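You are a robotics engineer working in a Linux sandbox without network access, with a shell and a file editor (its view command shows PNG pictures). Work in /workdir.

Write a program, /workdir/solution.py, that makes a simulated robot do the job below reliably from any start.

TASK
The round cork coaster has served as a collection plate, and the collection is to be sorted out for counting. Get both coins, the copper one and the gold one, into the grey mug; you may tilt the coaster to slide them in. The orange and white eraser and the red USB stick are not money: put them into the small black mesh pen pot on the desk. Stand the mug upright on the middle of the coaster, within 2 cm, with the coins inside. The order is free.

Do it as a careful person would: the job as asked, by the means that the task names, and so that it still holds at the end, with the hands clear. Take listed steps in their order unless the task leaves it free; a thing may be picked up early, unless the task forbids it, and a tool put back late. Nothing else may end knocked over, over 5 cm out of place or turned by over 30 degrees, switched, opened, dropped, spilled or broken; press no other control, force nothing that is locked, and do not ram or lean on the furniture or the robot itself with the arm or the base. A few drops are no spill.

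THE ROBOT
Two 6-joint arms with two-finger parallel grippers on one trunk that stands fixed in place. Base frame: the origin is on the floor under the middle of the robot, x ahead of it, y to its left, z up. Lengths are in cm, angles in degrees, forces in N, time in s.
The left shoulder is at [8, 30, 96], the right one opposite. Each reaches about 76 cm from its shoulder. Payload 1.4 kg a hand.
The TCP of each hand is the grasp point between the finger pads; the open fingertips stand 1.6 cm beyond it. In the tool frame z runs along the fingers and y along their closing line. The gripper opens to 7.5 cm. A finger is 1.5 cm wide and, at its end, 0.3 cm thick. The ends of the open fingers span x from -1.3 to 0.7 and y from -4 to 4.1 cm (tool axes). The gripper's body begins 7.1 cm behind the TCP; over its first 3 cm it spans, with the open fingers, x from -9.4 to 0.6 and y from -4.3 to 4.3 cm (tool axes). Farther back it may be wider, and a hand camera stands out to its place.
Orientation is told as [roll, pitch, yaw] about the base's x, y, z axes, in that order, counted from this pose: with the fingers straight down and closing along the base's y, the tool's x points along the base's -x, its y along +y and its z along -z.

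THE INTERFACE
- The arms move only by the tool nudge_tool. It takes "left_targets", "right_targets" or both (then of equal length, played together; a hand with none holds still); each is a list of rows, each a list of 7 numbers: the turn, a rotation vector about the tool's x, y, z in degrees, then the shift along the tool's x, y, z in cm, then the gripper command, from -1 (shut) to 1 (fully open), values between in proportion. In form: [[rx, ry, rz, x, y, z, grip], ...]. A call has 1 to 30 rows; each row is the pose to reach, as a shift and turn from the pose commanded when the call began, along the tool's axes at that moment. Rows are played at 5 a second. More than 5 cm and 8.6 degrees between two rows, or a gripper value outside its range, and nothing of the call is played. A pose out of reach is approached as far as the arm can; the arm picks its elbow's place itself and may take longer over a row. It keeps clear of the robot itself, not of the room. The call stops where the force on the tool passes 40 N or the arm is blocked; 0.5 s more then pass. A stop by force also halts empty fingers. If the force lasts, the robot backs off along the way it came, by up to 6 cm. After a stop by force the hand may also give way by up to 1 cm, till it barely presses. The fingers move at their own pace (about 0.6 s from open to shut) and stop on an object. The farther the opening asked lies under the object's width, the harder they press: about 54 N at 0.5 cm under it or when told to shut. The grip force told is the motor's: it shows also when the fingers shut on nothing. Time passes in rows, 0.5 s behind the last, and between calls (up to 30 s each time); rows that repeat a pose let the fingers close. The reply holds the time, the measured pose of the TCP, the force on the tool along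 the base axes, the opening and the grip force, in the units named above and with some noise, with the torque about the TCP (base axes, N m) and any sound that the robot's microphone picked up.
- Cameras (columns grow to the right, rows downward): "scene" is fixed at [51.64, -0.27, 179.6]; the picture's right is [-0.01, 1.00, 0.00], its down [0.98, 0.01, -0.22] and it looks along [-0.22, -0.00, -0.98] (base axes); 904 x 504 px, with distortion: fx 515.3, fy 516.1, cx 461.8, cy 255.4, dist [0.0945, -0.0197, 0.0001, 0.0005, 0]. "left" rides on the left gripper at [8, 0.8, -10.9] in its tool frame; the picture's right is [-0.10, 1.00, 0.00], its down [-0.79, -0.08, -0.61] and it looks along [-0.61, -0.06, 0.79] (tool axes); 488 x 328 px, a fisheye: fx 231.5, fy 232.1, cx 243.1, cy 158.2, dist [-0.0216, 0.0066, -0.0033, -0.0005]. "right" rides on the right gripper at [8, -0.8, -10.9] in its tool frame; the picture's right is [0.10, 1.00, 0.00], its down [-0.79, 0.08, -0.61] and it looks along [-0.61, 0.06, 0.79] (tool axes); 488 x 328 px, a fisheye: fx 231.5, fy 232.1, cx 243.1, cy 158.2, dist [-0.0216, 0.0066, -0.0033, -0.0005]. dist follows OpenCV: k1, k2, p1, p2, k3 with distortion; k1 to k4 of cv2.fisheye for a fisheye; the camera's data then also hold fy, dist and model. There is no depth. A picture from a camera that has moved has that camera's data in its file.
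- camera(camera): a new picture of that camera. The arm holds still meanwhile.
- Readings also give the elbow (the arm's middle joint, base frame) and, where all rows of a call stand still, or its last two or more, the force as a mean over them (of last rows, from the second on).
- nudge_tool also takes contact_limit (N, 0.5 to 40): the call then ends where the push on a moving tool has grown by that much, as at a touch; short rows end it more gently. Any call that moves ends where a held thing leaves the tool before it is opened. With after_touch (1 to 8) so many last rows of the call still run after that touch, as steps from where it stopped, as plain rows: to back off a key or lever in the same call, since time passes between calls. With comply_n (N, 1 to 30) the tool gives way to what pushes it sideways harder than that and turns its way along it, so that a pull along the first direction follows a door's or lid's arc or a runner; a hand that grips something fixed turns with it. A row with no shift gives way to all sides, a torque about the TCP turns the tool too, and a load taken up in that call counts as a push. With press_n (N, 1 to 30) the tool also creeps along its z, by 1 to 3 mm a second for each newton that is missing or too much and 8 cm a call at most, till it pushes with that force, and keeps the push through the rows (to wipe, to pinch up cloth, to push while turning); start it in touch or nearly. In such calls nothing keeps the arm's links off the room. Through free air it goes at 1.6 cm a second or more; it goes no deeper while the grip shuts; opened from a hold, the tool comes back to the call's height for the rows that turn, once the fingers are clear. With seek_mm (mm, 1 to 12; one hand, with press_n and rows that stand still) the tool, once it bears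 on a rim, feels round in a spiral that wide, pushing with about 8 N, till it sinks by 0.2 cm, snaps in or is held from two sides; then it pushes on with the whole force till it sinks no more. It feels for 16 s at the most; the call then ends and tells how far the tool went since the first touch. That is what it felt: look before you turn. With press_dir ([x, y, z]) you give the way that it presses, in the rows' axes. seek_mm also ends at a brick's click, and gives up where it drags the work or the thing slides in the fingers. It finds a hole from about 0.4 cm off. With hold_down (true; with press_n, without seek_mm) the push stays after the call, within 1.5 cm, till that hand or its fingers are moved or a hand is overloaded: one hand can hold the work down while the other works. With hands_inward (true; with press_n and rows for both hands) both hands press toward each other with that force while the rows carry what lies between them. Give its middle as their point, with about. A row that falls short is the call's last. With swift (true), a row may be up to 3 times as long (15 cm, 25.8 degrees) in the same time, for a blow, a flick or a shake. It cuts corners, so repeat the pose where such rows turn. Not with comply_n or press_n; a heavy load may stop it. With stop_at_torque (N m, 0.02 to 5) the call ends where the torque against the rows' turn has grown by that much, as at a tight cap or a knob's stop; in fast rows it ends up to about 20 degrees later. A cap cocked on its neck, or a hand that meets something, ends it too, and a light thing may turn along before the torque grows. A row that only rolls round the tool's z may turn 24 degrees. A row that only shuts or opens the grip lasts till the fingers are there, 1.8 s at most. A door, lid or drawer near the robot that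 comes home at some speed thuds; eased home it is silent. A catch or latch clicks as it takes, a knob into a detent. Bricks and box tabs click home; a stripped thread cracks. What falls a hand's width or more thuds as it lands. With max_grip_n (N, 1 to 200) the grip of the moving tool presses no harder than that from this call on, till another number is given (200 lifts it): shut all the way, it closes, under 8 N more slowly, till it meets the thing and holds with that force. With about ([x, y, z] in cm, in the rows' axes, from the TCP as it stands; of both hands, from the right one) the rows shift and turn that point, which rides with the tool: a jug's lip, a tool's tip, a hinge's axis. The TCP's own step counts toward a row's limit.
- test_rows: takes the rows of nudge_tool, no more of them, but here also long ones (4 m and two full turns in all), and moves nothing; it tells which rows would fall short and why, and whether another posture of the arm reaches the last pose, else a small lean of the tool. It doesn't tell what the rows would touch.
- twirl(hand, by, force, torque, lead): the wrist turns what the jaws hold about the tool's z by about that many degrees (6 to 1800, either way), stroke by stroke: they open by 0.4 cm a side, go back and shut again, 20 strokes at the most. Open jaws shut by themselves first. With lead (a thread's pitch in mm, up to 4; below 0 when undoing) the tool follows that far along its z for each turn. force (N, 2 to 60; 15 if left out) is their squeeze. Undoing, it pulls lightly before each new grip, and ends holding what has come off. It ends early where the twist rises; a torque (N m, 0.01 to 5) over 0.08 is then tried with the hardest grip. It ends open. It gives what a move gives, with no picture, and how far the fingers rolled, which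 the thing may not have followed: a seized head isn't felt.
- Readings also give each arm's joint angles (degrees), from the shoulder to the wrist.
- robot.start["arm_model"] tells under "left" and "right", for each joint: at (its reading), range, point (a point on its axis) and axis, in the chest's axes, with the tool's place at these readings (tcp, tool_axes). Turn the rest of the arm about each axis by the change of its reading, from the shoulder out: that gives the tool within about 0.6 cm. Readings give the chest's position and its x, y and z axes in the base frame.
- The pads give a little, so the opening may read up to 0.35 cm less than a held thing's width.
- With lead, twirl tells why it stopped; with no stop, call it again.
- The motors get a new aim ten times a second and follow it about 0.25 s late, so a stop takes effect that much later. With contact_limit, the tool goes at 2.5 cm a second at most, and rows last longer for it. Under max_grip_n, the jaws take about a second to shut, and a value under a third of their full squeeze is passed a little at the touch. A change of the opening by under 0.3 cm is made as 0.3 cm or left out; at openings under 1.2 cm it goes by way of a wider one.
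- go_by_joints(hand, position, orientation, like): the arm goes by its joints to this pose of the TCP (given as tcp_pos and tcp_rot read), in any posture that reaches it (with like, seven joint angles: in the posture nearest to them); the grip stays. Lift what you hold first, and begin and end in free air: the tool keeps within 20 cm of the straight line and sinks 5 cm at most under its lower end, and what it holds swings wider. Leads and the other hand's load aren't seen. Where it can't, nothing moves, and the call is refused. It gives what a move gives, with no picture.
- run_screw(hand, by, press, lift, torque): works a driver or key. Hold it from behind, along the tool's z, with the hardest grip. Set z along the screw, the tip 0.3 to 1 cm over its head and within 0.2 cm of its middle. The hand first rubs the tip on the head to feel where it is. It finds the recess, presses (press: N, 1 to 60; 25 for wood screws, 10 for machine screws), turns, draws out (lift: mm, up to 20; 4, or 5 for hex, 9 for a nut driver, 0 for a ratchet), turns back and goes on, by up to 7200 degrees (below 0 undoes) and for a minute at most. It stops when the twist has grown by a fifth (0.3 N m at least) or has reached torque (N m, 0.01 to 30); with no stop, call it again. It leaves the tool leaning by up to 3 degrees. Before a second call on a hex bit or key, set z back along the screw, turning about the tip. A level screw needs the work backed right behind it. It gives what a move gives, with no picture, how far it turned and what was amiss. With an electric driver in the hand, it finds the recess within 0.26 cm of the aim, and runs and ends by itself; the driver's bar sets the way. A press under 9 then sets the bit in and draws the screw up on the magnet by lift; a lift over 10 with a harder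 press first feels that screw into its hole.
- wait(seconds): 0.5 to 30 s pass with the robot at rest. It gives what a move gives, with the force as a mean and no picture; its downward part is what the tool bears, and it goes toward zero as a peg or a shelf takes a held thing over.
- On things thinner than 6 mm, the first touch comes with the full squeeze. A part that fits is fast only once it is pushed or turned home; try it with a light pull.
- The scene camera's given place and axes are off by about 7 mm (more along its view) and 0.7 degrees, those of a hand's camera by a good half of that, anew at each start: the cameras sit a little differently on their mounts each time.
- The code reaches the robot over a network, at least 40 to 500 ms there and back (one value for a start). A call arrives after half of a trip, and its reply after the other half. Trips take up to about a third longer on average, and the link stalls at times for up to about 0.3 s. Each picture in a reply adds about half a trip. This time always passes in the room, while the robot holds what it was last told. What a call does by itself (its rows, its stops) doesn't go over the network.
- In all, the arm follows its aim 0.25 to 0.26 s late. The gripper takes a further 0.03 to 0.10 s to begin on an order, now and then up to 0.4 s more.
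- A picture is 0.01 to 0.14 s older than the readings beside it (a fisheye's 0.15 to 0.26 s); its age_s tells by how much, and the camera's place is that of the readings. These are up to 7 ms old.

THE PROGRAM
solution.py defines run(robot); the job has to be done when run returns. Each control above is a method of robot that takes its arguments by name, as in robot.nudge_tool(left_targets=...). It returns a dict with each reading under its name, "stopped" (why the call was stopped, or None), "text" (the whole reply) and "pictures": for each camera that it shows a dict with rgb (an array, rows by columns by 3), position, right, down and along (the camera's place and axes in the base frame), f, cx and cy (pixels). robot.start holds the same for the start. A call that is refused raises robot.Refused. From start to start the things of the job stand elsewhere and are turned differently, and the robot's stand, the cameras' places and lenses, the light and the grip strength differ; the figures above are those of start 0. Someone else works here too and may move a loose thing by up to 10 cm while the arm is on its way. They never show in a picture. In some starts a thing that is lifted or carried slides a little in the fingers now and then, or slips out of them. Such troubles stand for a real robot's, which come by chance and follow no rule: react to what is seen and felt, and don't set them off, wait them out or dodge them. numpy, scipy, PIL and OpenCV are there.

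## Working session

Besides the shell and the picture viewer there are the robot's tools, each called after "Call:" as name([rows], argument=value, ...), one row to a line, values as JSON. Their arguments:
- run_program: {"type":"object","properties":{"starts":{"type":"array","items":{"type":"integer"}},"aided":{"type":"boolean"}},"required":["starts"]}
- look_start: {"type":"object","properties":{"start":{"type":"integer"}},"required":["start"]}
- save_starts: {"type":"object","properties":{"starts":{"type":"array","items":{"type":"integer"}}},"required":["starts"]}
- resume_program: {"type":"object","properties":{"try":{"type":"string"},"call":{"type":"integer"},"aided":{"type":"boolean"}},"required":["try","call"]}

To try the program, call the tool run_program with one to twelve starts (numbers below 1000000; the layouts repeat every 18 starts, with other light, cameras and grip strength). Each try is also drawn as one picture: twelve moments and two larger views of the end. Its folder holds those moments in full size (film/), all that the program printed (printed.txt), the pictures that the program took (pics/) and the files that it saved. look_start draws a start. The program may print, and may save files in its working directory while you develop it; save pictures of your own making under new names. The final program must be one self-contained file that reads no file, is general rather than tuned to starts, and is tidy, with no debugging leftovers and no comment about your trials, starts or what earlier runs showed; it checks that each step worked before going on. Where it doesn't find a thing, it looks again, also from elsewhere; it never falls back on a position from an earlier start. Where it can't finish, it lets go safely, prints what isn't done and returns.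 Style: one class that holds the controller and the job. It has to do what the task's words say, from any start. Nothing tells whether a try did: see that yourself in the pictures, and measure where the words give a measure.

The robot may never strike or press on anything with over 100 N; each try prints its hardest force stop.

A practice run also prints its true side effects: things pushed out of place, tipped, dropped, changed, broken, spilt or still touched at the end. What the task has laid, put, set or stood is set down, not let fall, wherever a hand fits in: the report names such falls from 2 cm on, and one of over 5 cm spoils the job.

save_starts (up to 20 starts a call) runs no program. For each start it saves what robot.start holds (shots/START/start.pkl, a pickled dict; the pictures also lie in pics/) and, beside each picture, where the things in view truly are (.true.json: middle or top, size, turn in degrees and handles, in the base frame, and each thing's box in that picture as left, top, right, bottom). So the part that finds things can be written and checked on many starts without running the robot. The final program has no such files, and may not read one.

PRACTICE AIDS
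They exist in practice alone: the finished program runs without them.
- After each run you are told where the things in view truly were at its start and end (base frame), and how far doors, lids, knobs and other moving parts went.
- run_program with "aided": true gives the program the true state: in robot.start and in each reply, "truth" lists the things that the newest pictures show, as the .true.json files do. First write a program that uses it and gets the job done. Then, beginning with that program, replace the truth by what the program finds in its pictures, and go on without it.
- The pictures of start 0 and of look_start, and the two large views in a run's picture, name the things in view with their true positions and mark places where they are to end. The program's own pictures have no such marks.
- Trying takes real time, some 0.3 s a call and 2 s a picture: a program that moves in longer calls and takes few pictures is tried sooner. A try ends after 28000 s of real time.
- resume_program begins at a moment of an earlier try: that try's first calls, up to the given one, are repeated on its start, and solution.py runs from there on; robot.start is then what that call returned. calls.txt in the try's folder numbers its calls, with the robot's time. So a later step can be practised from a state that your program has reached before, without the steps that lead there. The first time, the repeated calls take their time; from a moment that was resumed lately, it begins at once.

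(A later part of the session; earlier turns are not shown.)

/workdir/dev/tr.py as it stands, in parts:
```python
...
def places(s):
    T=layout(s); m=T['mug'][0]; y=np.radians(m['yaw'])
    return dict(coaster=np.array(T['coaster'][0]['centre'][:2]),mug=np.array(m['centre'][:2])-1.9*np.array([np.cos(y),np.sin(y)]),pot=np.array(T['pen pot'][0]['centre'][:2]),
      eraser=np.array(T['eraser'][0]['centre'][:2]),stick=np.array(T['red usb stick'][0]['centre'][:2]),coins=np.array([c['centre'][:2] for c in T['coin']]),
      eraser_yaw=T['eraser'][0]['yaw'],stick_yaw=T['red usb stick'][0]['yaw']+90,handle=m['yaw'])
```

```bash
cd /workdir && head -c 29000 src/d_job.py
```

```text
class Sorter:
    """Drives the arms and does the job.

    Places are kept in the scene camera's frame. Each hand has a shift and a tilt that lead
    from its readings to that frame. A step that goes wrong raises RuntimeError and is tried again.
    """

    def __init__(self, robot):
        self.robot, self.reading = robot, robot.start
        self.arms = {hand: arm_of(robot.start, hand) for hand in HANDS}
        self.home = {hand: self.read_pose(hand) for hand in HANDS}
        self.opening = dict.fromkeys(HANDS, FULL_OPEN)
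        self.shift = {hand: np.zeros(3) for hand in HANDS}
        self.tilt = {hand: np.eye(3) for hand in HANDS}
        self.mounts = {hand: [] for hand in HANDS}
        self.levelled = set()
        self.places, self.yaws = {}, {}
        self.coins, self.coins_in_mug = [], 0
        self.held = self.first_view = self.last_tool = self.slipped_at = None
        self.failed_tools = []

    # -------------------------------------------------------------- moving

    def read_pose(self, hand):
        roll, pitch, yaw = self.reading[f"{hand}_tcp_rot"]
        return np.array(self.reading[f"{hand}_tcp_pos"], float), tool_axes(yaw, -pitch, roll)

    def pose(self, hand):
        position, tool = self.read_pose(hand)
        return position + self.shift[hand], self.tilt[hand] @ tool

    def solve(self, hand, positions, tools):
        return inverse(self.arms[hand], positions - self.shift[hand], self.tilt[hand].T @ tools)

    def send(self, hand, rows, **options):
        """Plays rows of a turn and a shift. False if they were cut short by a touch or a slip."""
        grip = 2 * self.opening[hand] / FULL_OPEN - 1
        targets = [[float(value) for value in (*row, grip)] for row in rows]
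        try:
            self.reading = self.robot.nudge_tool(**{f"{hand}_targets": targets}, **options)
        except self.robot.Refused as refusal:
            raise RuntimeError(f"a move was refused: {refusal}") from refusal
        stopped = self.reading["stopped"]
        if self.held and self.held["hand"] == hand:
            if stopped:
                self.reading = self.robot.wait(seconds=1.0)
            if self.reading[f"{hand}_opening"] < 0.4 * self.held["width"]:
                name, self.held, self.slipped_at = self.held["name"], None, self.pose(hand)[0]
                raise RuntimeError(f"the {name} slipped out of the fingers")
        if stopped and "left the tool" not in stopped and "contact_limit" not in options:
            raise RuntimeError(f"the {hand} hand was {stopped}")
        return not stopped

    def play(self, hand, path, pace=3.0, **options):
        poses = in_rows(self.pose(hand), path, pace)
        for first in range(0, len(poses), 26):
            position, tool = self.pose(hand)
            rows = [np.r_[turn_vector(tool.T @ t), tool.T @ (p - position)] for p, t in poses[first:first + 26]]
            if not self.send(hand, rows, **options):
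                return False
        return True

    def move(self, hand, position, tool, within=0.3, pace=2.0):
        """Goes straight to a pose, and makes up for what the soft joints leave of the way."""
        for attempt in range(5):
            now, now_tool = self.pose(hand)
            miss, twist = np.linalg.norm(position - now), angle_between(tool, now_tool)
            if miss < within and twist < 1 + 2 * within:
                return
            if attempt < 4:
                self.play(hand, [(position, tool)], pace)
        if miss > 1.3 or twist > 5:
            raise RuntimeError(f"the {hand} hand stays {miss:.1f} cm and {twist:.0f} degrees off its aim")

    def rise(self, hand, by):
        position, tool = self.pose(hand)
        self.move(hand, position + by * UP, tool, within=1.0, pace=1.2)

    def column(self, hand, position, tool):
        """Poses from this one straight up to the travel height, leaning outward where the arm needs it."""
        if position[2] > TRAVEL_HEIGHT - 0.7:
            return [(position, tool)]
        heights = np.linspace(position[2], TRAVEL_HEIGHT, int((TRAVEL_HEIGHT - position[2]) / 2) + 2)[1:]
        sideways = unit(heading(position - self.arms[hand]["points"][0]) - 90)
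        tools = turn(np.outer(np.arange(0, 46, 3), sideways)) @ tool
        positions = np.array([at_height(position, z) for z in heights for _ in tools])
        reached = self.solve(hand, positions, np.tile(tools, (len(heights), 1, 1)))[1].reshape(len(heights), -1)
        return [(position, tool)] + [(at_height(position, z), tools[row.argmax()]) for z, row in zip(heights, reached)]

    def travel(self, hand, position, tool, within=0.3):
        """Goes to a pose over the tops of the things on the desk."""
        for _ in range(3):
            now, now_tool = self.pose(hand)
            if apart(now, position) < 2.5 and angle_between(tool, now_tool) < 20:
                return self.move(hand, position, tool, within)
            ascent, descent = self.column(hand, now, now_tool), self.column(hand, position, tool)[::-1]
            ends = self.solve(hand, *map(np.array, zip(ascent[-1], descent[0])))[0]
            steps = int(np.degrees(np.abs(ends[1] - ends[0]).max()) / 4.5) + 2
            positions, tools = forward(self.arms[hand], np.linspace(*ends, steps)[1:-1])[:2]
            across = [(at_height(p, max(p[2], TRAVEL_HEIGHT - 0.5)), self.tilt[hand] @ t)
                      for p, t in zip(positions + self.shift[hand], tools)]
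            self.play(hand, ascent[1:] + across + descent)
        raise RuntimeError(f"the {hand} hand doesn't get to where it should")

    def lower(self, hand, position, tool):
        """Goes down gently. False if something holds the hand up on the way."""
        for _ in range(5):
            before = self.pose(hand)[0][2]
            free = self.play(hand, [(position, tool)], 1.0, contact_limit=8)
            height = self.pose(hand)[0][2]
            if height < position[2] + 0.5:
                return True
            if not free and before - height < 0.15:
                break
        return False

    def press_down(self, hand, rows=10, slide=np.zeros(3), force=3, **options):
        """Goes down to a touch and bears on it lightly, for a number of rows that may also slide along."""
        tool = self.pose(hand)[1]
        steps = [np.r_[0, 0, 0, tool.T @ slide * (k + 1) / rows] for k in range(rows)]
        self.send(hand, steps, press_n=force, press_dir=(-tool.T @ UP).tolist(), **options)

    def set_fingers(self, hand, opening, **options):
        self.opening[hand] = min(opening, FULL_OPEN)
        self.send(hand, [np.zeros(6)] * 2, **options)

    def grasp(self, hand, name, widths, force, shape, pressing=False):
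        """Shuts the fingers and checks that they hold a thing of the right width. Its shape is in the base frame."""
        before = self.opening[hand]
        if pressing:
            self.opening[hand] = 0.0
            self.press_down(hand, rows=6, max_grip_n=force)
        self.set_fingers(hand, 0.0, max_grip_n=force)
        width = self.reading[f"{hand}_opening"]
        if not widths[0] < width < widths[1]:
            self.set_fingers(hand, before)
            raise RuntimeError(f"the fingers missed the {name}: they shut to {width:.1f} cm")
        position, tool = self.pose(hand)
        self.held = dict(hand=hand, name=name, width=width, pose=(position, tool), shape=(shape - position) @ tool)

    def release(self, hand, gap):
        width, self.held = self.held["width"], None
        self.set_fingers(hand, width + gap)
        if self.reading[f"{hand}_opening"] < min(width + gap / 2, FULL_OPEN - 0.2):
            self.set_fingers(hand, width + gap)

    def park(self, hand):
        position, tool = self.home[hand]
        if np.linalg.norm(self.read_pose(hand)[0] - position) > 2.5:
            self.travel(hand, position + self.shift[hand], self.tilt[hand] @ tool, within=1.0)

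    # -------------------------------------------------------------- planning

    def room(self, hand, positions, tools, opening, target, load):
        """For each pose, how much room the hand and its load have beyond a safety margin."""
        shape, radii = hand_shape(hand, opening)
        shape, radii = np.vstack([shape, load]), np.r_[radii, np.zeros(len(load))]
        points = positions[:, None] + shape @ tools.swapaxes(1, 2)
        read = (positions - self.shift[hand])[:, None] + shape @ (self.tilt[hand].T @ tools).swapaxes(1, 2)
        plate = np.maximum(read[..., [0, 2]] - [PLATE_FRONT, PLATE_TOP], 0)
        gaps = [np.linalg.norm(plate, axis=-1) - 0.4, np.where(radii > 0, points[..., 2] - DESK - 2.2, 99)]
        for name, radius, wall in (("mug", MUG_RADIUS, MUG_WALL), ("pen pot", POT_RADIUS, 0.3)):
            if name in self.places and target != f"carried {name}":
                margin = 0.5 if name == target else 1.2
                gaps.append(distance_to_tube(points, self.places[name], radius, wall) - margin)
                if name == "mug" and name in self.yaws:
                    gaps += [np.linalg.norm(points - point, axis=-1) - 1.0 - margin
                             for point in handle_points(self.places[name], self.yaws[name])]
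        return (np.min(gaps, axis=0) - radii).min(1)

    def pose_costs(self, hand, positions, tools, opening, target=None, load=np.zeros((0, 3))):
        """How awkward each pose is: infinite if out of reach or in something's way."""
        joints, reached = self.solve(hand, positions, tools)
        low, high = self.arms[hand]["limits"].T
        strain = np.clip(1 - np.degrees(np.minimum(joints - low, high - joints)) / 14, 0, 1)
        room = self.room(hand, positions, tools, opening, target, load)
        cost = (strain ** 2).sum(1) + np.clip(1 - room / 2, 0, 1) ** 2
        return np.where(reached & (room > 0), cost, np.inf)

    def best_of(self, hand, costs, tools, **plan):
        """The cheapest option. It favours the hand's present heading and shuns grips that have failed."""
        costs = costs + 0.003 * np.abs(wrapped(heading(tools[:, :, 1]) - heading(self.pose(hand)[1][:, 1])))
        for tool in self.failed_tools:
            costs = costs + 0.5 * (angle_between(tools, tool) < 20)
        best = costs.argmin()
        return dict({key: values[best] for key, values in plan.items()}, hand=hand, cost=costs[best], tool=tools[best])

    def outward(self, hand, place):
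        return heading(place - self.arms[hand]["points"][0])

    def plan_look(self, hand, name):
        """A pose right above a thing."""
        place = self.places[name]
        yaws, leans = choices(self.outward(hand, place) + np.arange(-60, 61, 20), np.arange(0, 46, 5))
        tools, positions = tool_axes(yaws, leans), np.tile(at_height(place, TRAVEL_HEIGHT), (len(yaws), 1))
        costs = leans / 40 + self.pose_costs(hand, positions, tools, FULL_OPEN)
        return self.best_of(hand, costs, tools, position=positions)

    def plan_pinch(self, hand, coin):
        """How to pinch a coin by its edge, with both fingertips on the surface that it lies on."""
        floor, coaster = self.floor_under(coin), self.places["coaster"]
        yaws, leans = choices(self.outward(hand, coin) + np.arange(-105, 106, 7.5), [0, 8, 16, 24, 32])
        tools, aims = tool_axes(yaws, leans), np.c_[np.minimum(leans / 40, 0.4), 0 * leans, TIP + 0 * leans]
        positions = resting_positions(coin, floor, tools, aims, COIN_OPENING)
        costs = leans / 6 + sum(self.pose_costs(hand, positions + z * UP, tools, COIN_OPENING) for z in (0, 3))
        for side in (-90, 90):
            tips = coin + (COIN_OPENING / 2 + 0.15) * unit(yaws + side)
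            inside = COASTER_RADIUS - np.linalg.norm((tips - coaster)[:, :2], axis=1)
            costs += 2 * np.clip(1 - (inside if floor > DESK else -inside), 0, 2)
            for other in self.coins:
                if apart(other, coin) > 1:
                    costs += 2 * np.clip(COIN_RADIUS + 1.3 - np.linalg.norm((tips - other)[:, :2], axis=1), 0, 2)
        count = len(yaws)
        return self.best_of(hand, costs, tools, position=positions, aim=aims, floor=[floor] * count,
                            opening=[COIN_OPENING] * count)

    def plan_bar_grip(self, hand, name):
        """How to take the eraser or the USB stick: by its sides if the arm allows, else by its ends."""
        bar, place = BARS[name], self.places[name]
        plans = []
        for quarter, width, skews, extra in ((0, bar["width"], [-14, -7, 0, 7, 14], 0), (90, bar["length"], [0], 1.2)):
            flips, skews, leans, rolls = choices([0, 180], skews, np.arange(4, 41, 4), [-12, -6, 0, 6, 12])
            tools, aims = tool_axes(self.yaws[name] + quarter + flips + skews, leans, rolls), np.tile([0, 0, 1.15], (len(flips), 1))
            opening = min(width + 1.7, FULL_OPEN)
            positions = resting_positions(place, DESK, tools, aims, opening)
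            costs = extra + (skews / 16) ** 2 + (rolls * opening / 50) ** 2 + ((leans - 12) / 35) ** 2
            costs += sum(self.pose_costs(hand, positions + z * UP, tools, opening) for z in (0, 3)) / 2
            count = len(flips)
            plans.append(self.best_of(hand, costs, tools, position=positions, aim=aims, floor=[DESK] * count,
                                      opening=[opening] * count, width=[width] * count))
        return min(plans, key=lambda plan: plan["cost"])

    def plan_drop(self, hand, name, load, opening):
        """How to hold a load over the middle of the mug or the pen pot, as deep inside as it fits."""
        rim = self.places[name]
        yaws, leans, depths = choices(self.outward(hand, rim) + np.arange(-60, 61, 15), np.arange(5, 51, 5),
                                      [-0.8, 1.0, 1.6, 2.2, 2.8])
        tools = tool_axes(yaws, leans)
        positions = rim - tools @ load.mean(0)
        positions[:, 2] = rim[2] - depths - (tools[:, 2] @ np.vstack([load, finger_shape(opening)]).T).min(1)
        costs = ((leans - 20) / 30) ** 2 - 0.6 * depths + self.pose_costs(hand, positions, tools, opening, name, load)
        return self.best_of(hand, costs, tools, position=positions)

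    def plan_mug_move(self, hand, goal):
        """How to take the mug by its wall and carry it upright till its rim's middle is at the goal."""
        rim = self.places["mug"]
        yaws, sides, leans, swings = choices(self.outward(hand, rim) + np.arange(-90, 91, 15), [-90, 90],
                                             np.arange(0, 46, 7.5), [-50, -25, 0, 25, 50])
        tools, spokes = tool_axes(yaws, leans), (MUG_RADIUS - MUG_WALL / 2) * unit(yaws + sides)
        offsets = spokes - tools @ [0, 0, TIP] - RIM_GRIP_DEPTH * UP
        costs = ((leans - 18) / 30) ** 2 + (swings / 70) ** 2
        costs += 3 * np.clip(1 - np.abs(wrapped(yaws + sides - self.yaws["mug"])) / 80, 0, 1)
        costs += self.pose_costs(hand, rim + offsets, tools, RIM_OPENING, "mug")
        for share, lift in ((0, MUG_LIFT), (0.5, MUG_LIFT), (1, MUG_LIFT), (1, 0)):
            swing, middle = turn(np.outer(share * swings, UP)), rim + share * (goal - rim) + lift * UP
            positions = middle + (swing @ offsets[..., None])[..., 0]
            costs += self.pose_costs(hand, positions, swing @ tools, RIM_OPENING, "carried mug") / 2
        return self.best_of(hand, costs, tools, position=rim + offsets, swing=swings)

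    def best_hand(self, cost, job):
        costs = {hand: cost(hand) for hand in HANDS}
        hand = min(costs, key=costs.get)
        if np.isinf(costs[hand]):
            raise RuntimeError(f"neither arm can {job}")
        return hand

    # -------------------------------------------------------------- seeing

    def view(self, camera):
        """A new picture, with the camera's corrected place and a mask of what the robot itself hides."""
        if camera in HANDS:
            self.reading = self.robot.wait(seconds=0.5)
        picture = self.robot.camera(camera=camera)["pictures"][camera]
        view = dict(picture, rgb=balanced(picture["rgb"]), camera=camera, position=np.array(picture["position"]),
                    axes=np.column_stack([picture[key] for key in ("right", "down", "along")]),
                    clear=np.ones(picture["rgb"].shape[:2], np.float32))
        return self.hand_view(camera, view) if camera in HANDS else self.scene_view(view)

    def scene_view(self, view):
        hide(view, box([-8, PLATE_FRONT], [-42, 0, 42], [PLATE_BOTTOM, PLATE_TOP]))
        for hand, arm in self.arms.items():
            joints = np.radians(np.array(self.reading[f"{hand}_joint angles"])[None, arm["used"]])
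            points = forward(arm, joints)[2][0]
            for link in zip(points[:-1], points[1:]):
                hide(view, np.vstack([cylinder(end, 5.0, 0) for end in link]))
            position, tool = self.read_pose(hand)
            hide(view, position + hand_shape(hand, self.reading[f"{hand}_opening"])[0] @ tool.T)
        return dict(view, pivot=view["position"], doubt=(0, 0), clear=cv2.erode(view["clear"], np.ones((9, 9))))

    def hand_view(self, hand, view):
        position, tool = self.read_pose(hand)
        opening = self.reading[f"{hand}_opening"]
        view.update(position=tool.T @ (view["position"] - position), axes=tool.T @ view["axes"])
        if opening > FULL_OPEN - 0.1 and len(self.mounts[hand]) < 3:
            self.mounts[hand].append(mount_shift(view, opening))
        if self.mounts[hand]:
            view["position"] = view["position"] + max(self.mounts[hand], key=lambda found: found[1])[0]
        view["clear"][:] = 0
        cv2.circle(view["clear"], (int(view["cx"]), int(view["cy"])), int(view["f"]), 1, -1)
        for finger in np.split(finger_shape(opening), 2):
            hide(view, finger)
        hide(view, box([-9.4, 0.6], np.linspace(-6, 6, 7), [-7.1, -12]))
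        view["past load"] = view["clear"].copy()
        if self.held and self.held["hand"] == hand:
            hide(view, self.held["shape"])
        view["clear"] = cv2.erode(view["clear"], np.ones((5, 5)))
        return dict(posed(view, *self.pose(hand)), unposed=view, doubt=(2, 0.6) if hand in self.levelled else (4, 1.2))

    def floor_under(self, place):
        on_coaster = "coaster" in self.places and apart(place, self.places["coaster"]) < COASTER_RADIUS - 0.4
        return DESK + COASTER_THICK * on_coaster

    def spot(self, view, name, reach=None):
        """Looks for a thing in a view and notes its place. A round thing also shows how the hand truly stands."""
        camera = view["camera"]
        centre, usual = (WORK_MIDDLE, WORK_REACH) if camera == "scene" else (self.pose(camera)[0], 14)
        if name in BARS:
            found = find_bar(view, name, centre, reach or usual)
            if found:
                self.places[name], self.yaws[name] = found
            return found is not None
        if name == "coaster" and "mug" in self.places and not (self.held and self.held["name"] == "mug"):
            view = dict(view, clear=view["clear"].copy())
            hide(view, cylinder(self.places["mug"], MUG_RADIUS + 0.2, MUG_HEIGHT))
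        floor = self.floor_under(self.places["mug"]) if "mug" in self.places else DESK
        found = find_round_thing(view, name, centre, reach or usual, floor)
        if found is None:
            return False
        self.places[name], error = found
        if camera in HANDS:
            self.tilt[camera] = turn([*error[:2], 0]) @ self.tilt[camera]
            self.shift[camera][2] += error[2]
        if name == "mug":
            scores = handle_scores(corrected(view, error), self.places[name])
            if scores.max() > 0.07 or name not in self.yaws:
                self.yaws[name] = 10.0 * scores.argmax()
        return True

    def spot_coins(self, view, centre, reach):
        """Notes the coins that a hand's view shows round a place."""
        view = dict(view, **posed(view["unposed"], *self.pose(view["camera"])))
        score, points = coin_scores(view, centre, reach, self.floor_under(centre))
        score[np.linalg.norm((points - centre)[..., :2], axis=-1) > reach] = 0
        return peaks(score, points, 0.4, 1.6 * COIN_RADIUS)

    def stray_coins(self, view):
        """Coin-like spots on the desk that weren't there at first."""
        score, points = coin_scores(view, WORK_MIDDLE, WORK_REACH, DESK)
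        now, before = (blurred(log_colours(v["rgb"]), 1.5) for v in (view, self.first_view))
        change = np.abs(now - before - np.median(now - before, axis=(0, 1))).max(-1)
        change = np.where(self.first_view["clear"] > 0, change, 0.1).astype(np.float32)
        score *= np.clip(cv2.blur(sample(change, project(view, points)), (9, 9)) / 0.14, 0, 1)
        for name in ("mug", "pen pot", "coaster"):
            if name in self.places:
                score[np.linalg.norm((points - self.places[name])[..., :2], axis=-1) < 4.4] = 0
        return peaks(score, points, 0.45, 2 * COIN_RADIUS)

    def views_round(self):
        """Views of the desk: first with the arms parked, then with one arm after another standing elsewhere."""
        for hand in HANDS:
            self.park(hand)
        yield self.view("scene")
        for hand in HANDS[::-1]:
            inward = 1 if hand == "right" else -1
            base = self.arms[hand]["points"][0]
            for way, reach in ((50, 32), (25, 48), (0, 26), (-30, 34))[:4 if hand == "right" else 2]:
                position = at_height(base + reach * unit(inward * way), TRAVEL_HEIGHT + 2)
                self.travel(hand, position, tool_axes(inward * way, reach - 26), within=1.0)
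                yield self.view("scene")
                yield self.view(hand)
            self.park(hand)

    def survey(self, *needed):
        """Finds the needed things anew, and whatever else shows in the first view, which it gives back."""
        missing, first = set(needed), None
        for view in self.views_round():
            for name in THINGS:
                if (name in missing or (first is None and name not in BARS)) and self.spot(view, name):
                    missing.discard(name)
            first = first or view
            if not missing:
                self.first_view = self.first_view or first
                return first
        raise RuntimeError(f"the {' and the '.join(sorted(missing))} can't be seen")

    def look_again(self, hand, name):
        """Finds a thing from the hand. Failing that, the scene camera has to show that it was moved."""
        before, view = self.places[name], self.view(hand)
        if not self.spot(view, name):
            if not self.spot(self.view("scene"), name) or apart(before, self.places[name]) < 3:
                raise RuntimeError(f"the {hand} hand doesn't see the {name}")
        return view

    def level(self, hand, name):
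        """Learns how a hand stands, against the vertical and against the scene camera, from a round thing."""
        if hand in self.levelled:
            return
        self.set_fingers(hand, FULL_OPEN)
        self.view(hand)
        for _ in range(3):
            plan = self.workable(self.plan_look(hand, name), f"look at the {name}")
            self.travel(hand, plan["position"], plan["tool"], within=1.0)
            self.spot(self.view("scene"), name)
            from_above = self.places[name]
            if apart(from_above, plan["position"]) < 3 and self.spot(self.view(hand), name):
                if apart(from_above, self.places[name]) < 5:
                    self.shift[hand][:2] += (from_above - self.places[name])[:2]
                    self.places[name] = from_above
                    self.levelled.add(hand)
                    return
        raise RuntimeError(f"the {hand} hand and the scene camera don't agree about the {name}")

    # -------------------------------------------------------------- approaching and taking

    def workable(self, plan, job):
        if np.isinf(plan["cost"]):
            raise RuntimeError(f"the {plan['hand']} arm has no way to {job}")
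        self.last_tool = plan["tool"]
        return plan

    def home_in(self, hand, make_plan, look, job, above=None):
        """Goes above the planned pose and looks, until the look leaves the plan standing."""
        plan = self.workable(make_plan(), job)
        for _ in range(4):
            position, tool = plan["position"], plan["tool"]
            if above:
                self.opening[hand] = plan["opening"]
                self.travel(hand, position + above * UP, tool)
            else:
                self.travel(hand, *self.column(hand, position, tool)[-1], within=0.6)
            look()
            plan = self.workable(make_plan(), job)
            if apart(position, plan["position"]) < 2 and angle_between(tool, plan["tool"]) < 16:
                return plan
        raise RuntimeError(f"the {hand} hand finds no steady way to {job}")

    def straddle(self, hand, plan, locate, slack):
        """Sets the open fingertips down on both sides of a thing, and corrects them by what the camera then shows."""
        position, tool = plan["position"], plan["tool"]
        self.opening[hand] = plan["opening"]
        for _ in range(3):
            self.move(hand, position + 1.6 * UP, tool, within=0.2)
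            self.press_down(hand)
            too_high = self.pose(hand)[0][2] - position[2]
            if too_high > 1.3:
                raise RuntimeError(f"the fingertips came down on something {too_high:.1f} cm high")
            self.shift[hand][2] -= too_high
            place = locate()
            now, now_tool = self.pose(hand)
            miss = (place - now - now_tool @ plan["aim"]) * [1, 1, 0]
            across = abs(miss @ tool[:, 1])
            if across < slack[1] and np.linalg.norm(miss) < slack[0] + across:
                return
            position = at_height(now + miss, position[2])
            self.rise(hand, 1.6)
        raise RuntimeError("the fingertips don't come to stand beside the thing")

    def drop_into(self, hand, name, gap, look=None):
        """Brings the held thing over the mug or the pen pot, lowers it as far as it fits and lets go."""
        def make_plan():
            return self.plan_drop(hand, name, self.held["shape"], self.held["width"] + gap)

        plan = self.home_in(hand, make_plan, look or (lambda: self.look_again(hand, name)), f"reach into the {name}")
        position, tool = plan["position"], plan["tool"]
        self.move(hand, at_height(position, max(position[2] + 1, self.places[name][2] + 3.2)), tool, within=0.2)
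        if not self.lower(hand, position, tool):
            raise RuntimeError(f"the hand met the rim of the {name}")
        self.release(hand, gap)
        self.rise(hand, 4)

    # -------------------------------------------------------------- the job

    def move_coin(self):
        """Takes one coin to the mug. True once both are in."""
        strays = self.stray_coins(self.survey("coaster", "mug"))
        self.coins = []
        hand = self.best_hand(lambda h: self.coin_cost(h, strays[0] if strays else self.places["coaster"]),
                              "take the coins to the mug")
        self.level(hand, "coaster")
        self.opening[hand] = COIN_OPENING
        coin = self.coin_near(hand, strays[0]) if strays else None
        if coin is None:
            coin = self.coin_on_coaster(hand)
        if coin is None:
            return False
        self.pinch(hand, coin)
        self.drop_into(hand, "mug", 0.7)
        self.coins_in_mug += 1
        return self.coins_in_mug == 2

    def coin_cost(self, hand, place):
        return min(self.plan_pinch(hand, place)["cost"], 20) + self.plan_drop(hand, "mug", COIN_IN_HAND, 3.0)["cost"]

    def coin_near(self, hand, place):
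        plan = self.workable(self.plan_pinch(hand, place), "reach the stray coin")
        self.travel(hand, *self.column(hand, plan["position"], plan["tool"])[-1], within=0.6)
        self.coins = self.spot_coins(self.view(hand), place, 3.5)
        return self.coins[0] if self.coins else None

    def coin_on_coaster(self, hand):
        """The coin on the coaster that is easiest to take. None if the coaster first had to be pulled clear."""
        views = []
        self.home_in(hand, lambda: self.plan_look(hand, "coaster"),
                     lambda: views.append(self.look_again(hand, "coaster")), "look at the coaster")
        self.coins = self.spot_coins(views[-1], self.places["coaster"], COASTER_RADIUS)
        if not self.coins:
            raise RuntimeError("no coin is to be seen on the coaster or the desk")
        costs = [self.plan_pinch(hand, coin)["cost"] for coin in self.coins]
        if min(costs) > 2.5 and self.places["coaster"][0] < PLATE_FRONT + 8:
            return self.pull_coaster(hand)
        return self.coins[int(np.argmin(costs))]

    def pull_coaster(self, hand):
        """Draws the coaster out from under the robot's plate with the fingertips."""
        coaster, pull = self.places["coaster"], np.arra
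```

```bash
cd /workdir && tail -c +29001 src/d_job.py
```

```text
y([3.3, 0, 0])
        ways, yaws = choices(np.arange(-60, 61, 15), np.arange(-90, 91, 15))
        spots, tools = coaster + 3 * unit(ways), tool_axes(yaws)
        positions = spots + TIP * UP
        costs = (ways / 60) ** 2 + sum(self.pose_costs(hand, positions + shift, tools, 1.5) for shift in (0, pull))
        for coin in self.coins:
            costs += 5 * (np.linalg.norm(spots - coin, axis=1) < COIN_RADIUS + 1.5)
        plan = self.workable(self.best_of(hand, costs, tools, position=positions), "pull the coaster clear")
        self.opening[hand] = 1.5
        self.travel(hand, plan["position"] + 1.6 * UP, plan["tool"])
        self.press_down(hand)
        self.press_down(hand, rows=12, slide=pull, force=4)
        self.rise(hand, 3)

    def pinch(self, hand, coin):
        self.places["coin"] = coin

        def locate():
            view = self.view(hand)
            if self.floor_under(coin) > DESK and self.pose(hand)[0][2] > DESK + 4:
                self.spot(view, "coaster", 6)
            found = self.spot_coins(view, self.places["coin"], 1.9)
            if found:
                self.places["coin"] = found[0]
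            elif self.floor_under(coin) > DESK:
                raise RuntimeError("the coin isn't where it was")
            return self.places["coin"]

        plan = self.home_in(hand, lambda: self.plan_pinch(hand, self.places["coin"]), locate, "pinch the coin", above=3)
        self.straddle(hand, plan, locate, slack=(0.25, 0.45))
        shape = cylinder(self.places["coin"], COIN_RADIUS, 0)
        self.grasp(hand, "coin", (1.8, 2.7), 200, shape, pressing=True)
        self.rise(hand, 3)

    def place_mug(self):
        """Stands the mug on the coaster. True once the scene camera shows it on the middle."""
        self.survey("mug", "coaster")
        if apart(self.places["mug"], self.places["coaster"]) < 1.1:
            return True

        def goal():
            return self.places["coaster"] + MUG_HEIGHT * UP

        hand = self.best_hand(lambda h: self.plan_mug_move(h, goal())["cost"], "carry the mug to the coaster")
        self.level(hand, "mug")
        self.opening[hand] = RIM_OPENING
        plan = self.home_in(hand, lambda: self.plan_mug_move(hand, goal()), lambda: self.look_again(hand, "mug"),
                            "carry the mug to the coaster")
        self.move(hand, plan["position"] + (RIM_GRIP_DEPTH + 1) * UP, plan["tool"], within=0.2)
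        if not self.lower(hand, plan["position"], plan["tool"]):
            raise RuntimeError("the fingers came down on the mug")
        rim = self.places["mug"]
        self.grasp(hand, "mug", (0.1, 1.5), 200, cylinder(rim, MUG_RADIUS + 0.3, MUG_HEIGHT))
        position, tool = self.pose(hand)
        self.rise(hand, MUG_LIFT)
        swing = turn(plan["swing"] * UP)
        for _ in range(4):
            before = goal()
            self.carry(hand, goal() + swing @ (position - rim) + (MUG_LIFT - 0.4) * UP, swing @ tool)
            self.look_again(hand, "coaster")
            if apart(before, goal()) < 2:
                break
        self.move(hand, goal() + swing @ (position - rim) + 1.5 * UP, swing @ tool, within=0.2)
        self.set_down(hand, RIM_OPENING - 0.6)
        self.places["mug"], self.yaws["mug"] = goal(), self.yaws["mug"] + plan["swing"]
        return False

    def carry(self, hand, position, tool):
        """Carries the mug low over the desk, slowly and straight."""
        way = in_rows(self.pose(hand), [(position, tool)], 3.0)
        if np.isinf(self.pose_costs(hand, *map(np.array, zip(*way)), 1.0, "carried mug", self.held["shape"])).any():
            raise RuntimeError("the mug can't be carried straight there")
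        self.move(hand, position, tool, within=0.5, pace=1.2)

    def set_down(self, hand, gap):
        self.press_down(hand, rows=14)
        self.release(hand, gap)
        self.rise(hand, 4)

    def stow(self, name):
        """Puts the eraser or the USB stick into the pen pot. True once it is seen in there."""
        view = self.survey("pen pot")
        if not self.spot(view, name) or apart(self.places[name], self.places["pen pot"]) < POT_RADIUS:
            if self.in_pot(view, name):
                return True
            self.survey(name)
        bar = BARS[name]
        load = box([-bar["length"] / 2, bar["length"] / 2], [-bar["width"] / 2, bar["width"] / 2], [TIP - 0.5])
        hand = self.best_hand(lambda h: self.plan_bar_grip(h, name)["cost"] + self.plan_drop(h, "pen pot", load, 3)["cost"],
                              f"take the {name} to the pen pot")
        self.level(hand, "mug")
        self.take_bar(hand, name)
        self.drop_into(hand, "pen pot", 0.9, look=lambda: self.check_load(self.look_again(hand, "pen pot")))
        return False

    def bar_shape(self, name, middle, yaw):
        bar = BARS[name]
        corners = box([-0.5, 0, 0.5], [-0.5, 0.5], [-0.5, 0.5]) * [bar["length"], bar["width"], bar["height"]]
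        return middle + corners @ turn(yaw * UP).T

    def take_bar(self, hand, name):
        def locate():
            self.spot(self.view(hand), name, 4)
            return self.places[name]

        for above in (None, 3):
            plan = self.home_in(hand, lambda: self.plan_bar_grip(hand, name), lambda: self.look_again(hand, name),
                                f"take the {name}", above)
        by_ends = plan["width"] == BARS[name]["length"]
        self.straddle(hand, plan, locate, slack=(0.45 if by_ends else 0.9, 0.7))
        self.grasp(hand, name, (plan["width"] - 0.6, plan["width"] + 0.8), 25,
                   self.bar_shape(name, self.places[name], self.yaws[name]))
        self.rise(hand, 3)

    def check_load(self, view):
        """Notes where the held bar now sits in the fingers, by viewing it as if the hand were where it took it."""
        name, (position, tool) = self.held["name"], self.held["pose"]
        found = find_bar(dict(posed(view["unposed"], position, tool), clear=view["past load"]), name, position, 3)
        if found and apart(found[0], position + tool @ self.held["shape"].mean(0)) < 2:
            self.held["shape"] = (self.bar_shape(name, *found) - position) @ tool

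    def in_pot(self, view, name):
        """Whether a thing's colour shows inside the pen pot, if need be from a hand above it."""
        def shows(view):
            pot = self.places["pen pot"]
            rgb, seen, points = plan_view(view, pot, POT_RADIUS, DESK + 1, 0.15)
            seen &= np.linalg.norm((points - pot)[..., :2], axis=-1) < POT_RADIUS - 0.2
            area = ((colour_of(blurred(rgb, 1.5), name) > 16) & seen).sum() * 0.15 ** 2
            DEBUG.append(('area', round(area, 1)))
            return area > 1.5

        if shows(view):
            return True
        if name not in self.dropped:
            return False
        hand = self.best_hand(lambda h: self.plan_look(h, "pen pot")["cost"], "look into the pen pot")
        views = []
        self.home_in(hand, lambda: self.plan_look(hand, "pen pot"),
                     lambda: views.append(self.look_again(hand, "pen pot")), "look into the pen pot")
        return shows(posed(views[-1]["unposed"], *self.pose(hand)))

    def put_back(self):
        """Sets whatever is held down where it was taken from."""
        if not self.held:
            return
        hand, (position, tool) = self.held["hand"], self.held["pose"]
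        try:
            if self.held["name"] == "mug":
                self.carry(hand, position + (MUG_LIFT - 0.4) * UP, tool)
            else:
                self.travel(hand, position + 1.5 * UP, tool)
        finally:
            if self.held:
                self.set_down(hand, 1.5)

    def persist(self, step, tries):
        """Repeats a step till it tells that its part of the job is done."""
        self.failed_tools = []
        for _ in range(tries):
            try:
                self.put_back()
                if step():
                    return True
            except RuntimeError as trouble:
                print(f"Setback: {trouble}.")
                if self.last_tool is not None:
                    self.failed_tools.append(self.last_tool)
                self.last_tool = None
        return False

    def prepare(self):
        """Finds everything, and levels the hand that will reach for the pen pot while the mug stands near it."""
        self.survey("coaster", "mug", "pen pot")
        self.level(self.best_hand(lambda h: self.plan_look(h, "pen pot")["cost"], "reach the pen pot"), "mug")
        return True

    def finish(self):
        for hand in HANDS:
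            self.park(hand)
        return True

    def run(self):
        self.dropped = set(BARS)
        self.persist(self.prepare, 2)
        parts = {"the coins aren't both in the mug": (self.move_coin, 10),
                 "the mug isn't on the middle of the coaster": (self.place_mug, 7),
                 "the eraser isn't in the pen pot": (lambda: self.stow("eraser"), 7),
                 "the USB stick isn't in the pen pot": (lambda: self.stow("USB stick"), 7)}
        undone = [text for text, (step, tries) in parts.items() if not self.persist(step, tries)]
        if not self.persist(self.finish, 3):
            undone.append("the hands aren't back at their places")
        print("Not done: " + "; ".join(undone) + "." if undone else "The job is done.")


def run(robot):
    Sorter(robot).run()
```

View /workdir/start0/pics/000_scene.png

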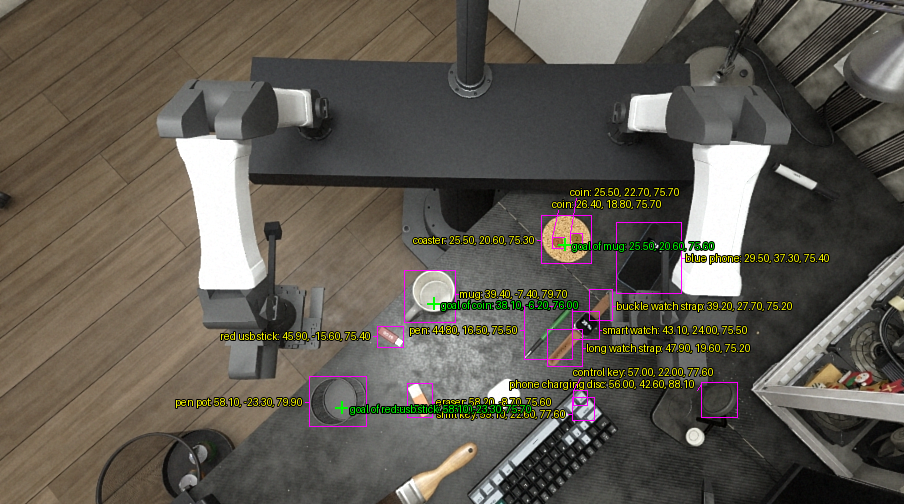

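```bash
cd /workdir && cat dev/tr.py dev/pl.py dev/sheet.py dev/vt.py; ls runs; ls shots/9 shots/9/pics; python3 - <<'E'
import sys; sys.path.insert(0,'dev')
from tr import *
for s in range(18):
    p=places(s)
    print(s, {k:[round(float(x),0) for x in v[:2]] if hasattr(v,'__len__') else v for k,v in p.items()} if isinstance(p,dict) else p)
E
```

```text
import json, numpy as np
def layout(s):
    T={}
    for f in ('scene','left','right'):
      for k in (s%18,s%18+18,s%18+36):
        for t in json.load(open(f'/workdir/shots/{k}/pics/000_{f}.true.json'))['things']:
            if t['name']=='coaster' and 'top' in t: t=dict(t,centre=t['top'][:2]+[75.3],size=[10,10,.6])
            if 'centre' in t and 'size' in t and not any(u['centre'][:2]==t['centre'][:2] for u in T.get(t['name'],[])): T.setdefault(t['name'],[]).append(t)
    return T
def places(s):
    T=layout(s); m=T['mug'][0]; y=np.radians(m['yaw'])
    return dict(coaster=np.array(T['coaster'][0]['centre'][:2]),mug=np.array(m['centre'][:2])-1.9*np.array([np.cos(y),np.sin(y)]),pot=np.array(T['pen pot'][0]['centre'][:2]),
      eraser=np.array(T['eraser'][0]['centre'][:2]),stick=np.array(T['red usb stick'][0]['centre'][:2]),coins=np.array([c['centre'][:2] for c in T['coin']]),
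      eraser_yaw=T['eraser'][0]['yaw'],stick_yaw=T['red usb stick'][0]['yaw']+90,handle=m['yaw'])
import sys,pickle,time; sys.path.insert(0,'/workdir/dev')
import tr
exec(''.join(open(f'/workdir/src/{f}.py').read() for f in('a_head','b_vision','c_arm','d_job')))
class Fake:
    def __init__(s,st): s.start=st
    def camera(s,camera): return s.start
    def wait(s,seconds): return s.start
def desc(S,p):
    if np.isinf(p['cost']): return '-'
    e=Rotation.from_matrix(p['tool']@np.diag([-1.,1,-1])).as_euler('xyz',degrees=True)
    return f"{p['cost']:.1f}(y{wrapped(e[2]-S.outward(p['hand'],p['position'])):.0f} l{-e[1]:.0f}"+(f" r{e[0]:.0f}" if abs(e[0])>1 else '')+(' END' if p.get('width',0)>3 else '')+(f" s{p['swing']:.0f}" if 'swing' in p else '')+')'
def setup(s):
    S=Sorter(Fake(pickle.load(open(f'/workdir/shots/{s}/start.pkl','rb')))); P=tr.places(s)
    S.places={'coaster':at_height(P['coaster'],75.6),'mug':at_height(P['mug'],84.5),'pen pot':at_height(P['pot'],84.8),'eraser':at_height(P['eraser'],75.6),'USB stick':at_height(P['stick'],75.4)}
    S.yaws={'mug':P['handle'],'eraser':P['eraser_yaw'],'USB stick':P['stick_yaw']+4}; S.coins=[at_height(c,75.7) for c in P['coins']]
    return S
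if __name__=='__main__':
  for s in range(18):
    t0=time.time(); S=setup(s); h=S.best_hand(lambda h:S.coin_cost(h,S.places['coaster']),'')
    o=[h[0],'coins']+[desc(S,S.plan_pinch(h,c)) for c in S.coins]; p=S.plan_drop(h,'mug',COIN_IN_HAND,3.0); o+=['in',desc(S,p),'%.1f'%p['position'][2]]
    o+=['mug']+[desc(S,S.plan_mug_move(h,S.places['coaster']+9.5*UP)) for h in HANDS]
    S.places['mug']=S.places['coaster']+9.5*UP
    for n in BARS: o+=[n[:3]]+[desc(S,S.plan_bar_grip(h,n)) for h in HANDS[n!='eraser':]]
    p=S.plan_drop('right','pen pot',box([-2.7,2.7],[-.9,.9],[1.1]),2.7); o+=['pot',desc(S,p),'%.1f'%p['position'][2]]
    print(s,*o)
  print(time.time()-t0)
import sys; from base import *
from PIL import Image
st,log=pickle.load(open(sys.argv[1]+'/log.pkl','rb'))
ims=[]
for i,(tag,h,p,R,r) in enumerate(log):
    if p is None and h!='scene' and (len(sys.argv)<3 or tag in sys.argv[2:]):
        im=r['pictures'][h]['rgb'].copy(); cv2.putText(im,f'{i} {tag}',(5,15),0,.5,(255,255,0)); ims.append(im)
while len(ims)%4: ims.append(ims[0]*0)
Image.fromarray(np.vstack([np.hstack(ims[i:i+4]) for i in range(0,len(ims),4)])).save('dev/v.png')
import sys,pickle,json,glob,time; sys.path.insert(0,'/workdir/dev')
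import tr, base
exec(open('/workdir/src/a_head.py').read()+open('/workdir/src/b_vision.py').read())
from PIL import Image
def mkview(pic,P=None,R=None,w=7.5,doubt=(3,1)):
    v=dict(pic,rgb=balanced(pic['rgb']),position=np.array(pic['position']),axes=np.array([pic['right'],pic['down'],pic['along']]).T)
    clear=np.ones(pic['rgb'].shape[:2],np.float32); v['clear']=clear
    if P is None: v['pivot']=v['position']; v['doubt']=(0,0); return v
    v['pivot']=P; v['doubt']=doubt
    clear[:]=0; cv2.circle(clear,(int(pic['cx']),int(pic['cy'])),int(pic['f']*1.02),1,-1)
    pts=on_fingers(np.vstack([FINGER_FRONT,FINGER_BACK,[[.55,2.6,-6],[-9,0,-6]]]),w)
    for f in np.split(pts,2):
        cv2.fillConvexPoly(clear,cv2.convexHull(project(v,f@R.T+P).astype(np.int32)),0)
    cv2.fillConvexPoly(clear,cv2.convexHull(project(v,np.array([[x,y,z] for x in(.6,-9.4) for y in np.linspace(-6,6,7) for z in(-7,-12)])@R.T+P).astype(np.int32)),0)
    v['clear']=cv2.erode(clear,np.ones((15,15)))
    return v
if __name__=='__main__':
  E={'eraser':[],'stick':[]}
  for s in range(54):
    st=pickle.load(open(f'shots/{s}/start.pkl','rb')); v=mkview(st['pictures']['scene']); P=tr.places(s); out=[]; t0=time.time()
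    c=find_round_thing(v,'coaster',P['coaster'],5)[0]; off=c[:2]-P['coaster']
    m=find_round_thing(v,'mug',P['mug'],5)[0]; h=handle_scores(v,m); k=h.argmax(); oth=h[np.abs(wrapped(np.arange(0,360,10)-P['handle']))>30].max()
    out.append(f"handle {wrapped(k*10-P['handle']):.0f} {h[k]:.2f}/{oth:.2f}")
    for n,k in(('eraser','eraser'),('USB stick','stick')):
        DEBUG.clear(); DEBUG2.clear(); r=find_bar(v,n,(45,-15),50)
        oth=min([(d[1],d[2]) for d in DEBUG if apart(d[2],P[k])>5],default=(9,0)); me=min([d[1] for d in DEBUG if apart(d[2],P[k])<=5],default=9)
        E[k]+=[d[:3] for d in DEBUG2 if apart(d[3],P[k])<5][-1:]
        out.append(f"{k} {(r[0][:2]-P[k]-off).round(1) if r else None} {me:.2f}/{oth[0]:.2f} {oth[1] if oth[0]<1.1 else ''}")
    for hd in ('left','right'):
        from f1 import toolcam
        p=toolcam(st,hd); w=mkview(p); x,sc=mount_shift(w,7.5); out.append(f"{x.round(1)} {sc:.2f}")
    if s<16 or s in(27,32,33,35,36,45): print(s,' | '.join(out))
  for k in E: print(k,np.percentile(E[k],[0,10,50,90,100],axis=0).round(2).T)
002_start0
005_start0
006_start0
007_start0
007_start17
007_start4
008_start10
008_start11
008_start8
009_start14
shots/9:
pics
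start.pkl

shots/9/pics:
000_left.json
000_left.png
000_left.true.json
000_right.json
000_right.png
000_right.true.json
000_scene.json
000_scene.png
000_scene.true.jsonTraceback (most recent call last):
  File "<stdin>", line 5, in <module>
TypeError: only length-1 arrays can be converted to Python scalars
```

```bash
cd /workdir && df -h . | tail -1; du -sh runs shots; ls runs/008_start8 runs/008_start8/pics | head -40; head -12 runs/008_start8/calls.txt | cut -c1-200; python3 -c "
import json;d=json.load(open('shots/9/pics/000_scene.true.json'));print([ (t['name']) for t in d['things']]); print(d['things'][0])"; python3 - <<'E'
import sys; sys.path.insert(0,'dev')
from tr import *
for s in range(18):
    p=places(s)
    print(s, *[f"{k}={np.round(v).astype(int).tolist()}" for k,v in p.items() if k!='coins'])
E
```

```text
/dev/vda        252G  1.8G   80G   3% /
202M	runs
183M	shots
runs/008_start8:
calls.txt
film
film.png
log.pkl
out.txt
pics
printed.txt
solution.py

runs/008_start8/pics:
000_left.json
000_left.png
000_right.json
000_right.png
000_scene.json
000_scene.png
003_left.json
003_left.png
006_left.json
006_left.png
008_left.json
008_left.png
011_left.json
011_left.png
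013_left.json
013_left.png
015_left.json
015_left.png
018_left.json
018_left.png
020_left.json
020_left.png
025_right.json
025_right.png
027_right.json
027_right.png
030_right.json
030_right.png
032_right.json
1 1.0 s nudge_tool
2 2.8 s nudge_tool
3 3.0 s camera
4 5.0 s nudge_tool
5 5.2 s camera
6 8.5 s nudge_tool
7 8.6 s camera
8 10.9 s nudge_tool
9 11.0 s camera
10 12.3 s nudge_tool
11 12.5 s camera
12 13.9 s nudge_tool
['coin', 'mug', 'coin', 'eraser', 'pen pot', 'red usb stick', 'coaster', 'desk lamp', 'pen', 'earbud case lid', 'long watch strap', 'earbud case', 'desk lamp switch', 'smart watch', 'control key', 'system key']
{'name': 'coin', 'centre': [22.0, -7.5, 75.7], 'size': [2.4, 2.4, 0.2], 'yaw': -1.0, 'tilt': 0, 'foot_top_z': [75.6, 75.8], 'box': [534, 336, 549, 350]}
0 coaster=[26, 21] mug=[38, -6] pot=[58, -23] eraser=[58, -9] stick=[46, -16] eraser_yaw=-150 stick_yaw=233 handle=-45
1 coaster=[26, 20] mug=[43, 2] pot=[60, -23] eraser=[58, 2] stick=[49, -12] eraser_yaw=-128 stick_yaw=233 handle=-45
2 coaster=[48, 23] mug=[46, 4] pot=[50, -20] eraser=[59, -4] stick=[46, -8] eraser_yaw=167 stick_yaw=188 handle=-90
3 coaster=[24, 2] mug=[40, -3] pot=[62, -24] eraser=[51, -7] stick=[46, -23] eraser_yaw=-142 stick_yaw=233 handle=-45
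4 coaster=[32, 15] mug=[43, 5] pot=[56, -12] eraser=[60, -1] stick=[46, -8] eraser_yaw=-25 stick_yaw=233 handle=-45
5 coaster=[27, 10] mug=[38, -4] pot=[61, -20] eraser=[54, -1] stick=[46, -16] eraser_yaw=173 stick_yaw=233 handle=-45
6 coaster=[25, 23] mug=[38, -1] pot=[60, -20] eraser=[57, -8] stick=[46, -16] eraser_yaw=60 stick_yaw=233 handle=-45
7 coaster=[27, -2] mug=[37, 4] pot=[59, -29] eraser=[58, -12] stick=[46, -23] eraser_yaw=-2 stick_yaw=233 handle=-45
8 coaster=[36, 1] mug=[45, -7] pot=[62, -30] eraser=[61, -7] stick=[49, -19] eraser_yaw=46 stick_yaw=233 handle=-45
9 coaster=[24, -7] mug=[35, -26] pot=[31, -50] eraser=[38, -59] stick=[22, -48] eraser_yaw=-88 stick_yaw=188 handle=-90
10 coaster=[29, 15] mug=[42, 0] pot=[53, -22] eraser=[60, -4] stick=[46, -16] eraser_yaw=135 stick_yaw=233 handle=-45
11 coaster=[24, 24] mug=[36, 8] pot=[57, -11] eraser=[53, 2] stick=[42, -12] eraser_yaw=159 stick_yaw=233 handle=-45
12 coaster=[33, 6] mug=[46, 2] pot=[61, -14] eraser=[52, -10] stick=[42, -12] eraser_yaw=94 stick_yaw=233 handle=-45
13 coaster=[26, 11] mug=[36, -4] pot=[61, -13] eraser=[52, 1] stick=[46, -16] eraser_yaw=110 stick_yaw=233 handle=-45
14 coaster=[22, 11] mug=[39, -2] pot=[63, -26] eraser=[55, 2] stick=[49, -19] eraser_yaw=-55 stick_yaw=233 handle=-45
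15 coaster=[28, -3] mug=[39, 2] pot=[53, -24] eraser=[52, -6] stick=[42, -19] eraser_yaw=-89 stick_yaw=233 handle=-45
16 coaster=[26, 10] mug=[38, -2] pot=[57, -19] eraser=[54, -7] stick=[42, -19] eraser_yaw=-52 stick_yaw=233 handle=-45
17 coaster=[32, 17] mug=[39, -2] pot=[63, -22] eraser=[61, -7] stick=[49, -19] eraser_yaw=-45 stick_yaw=233 handle=-45
```

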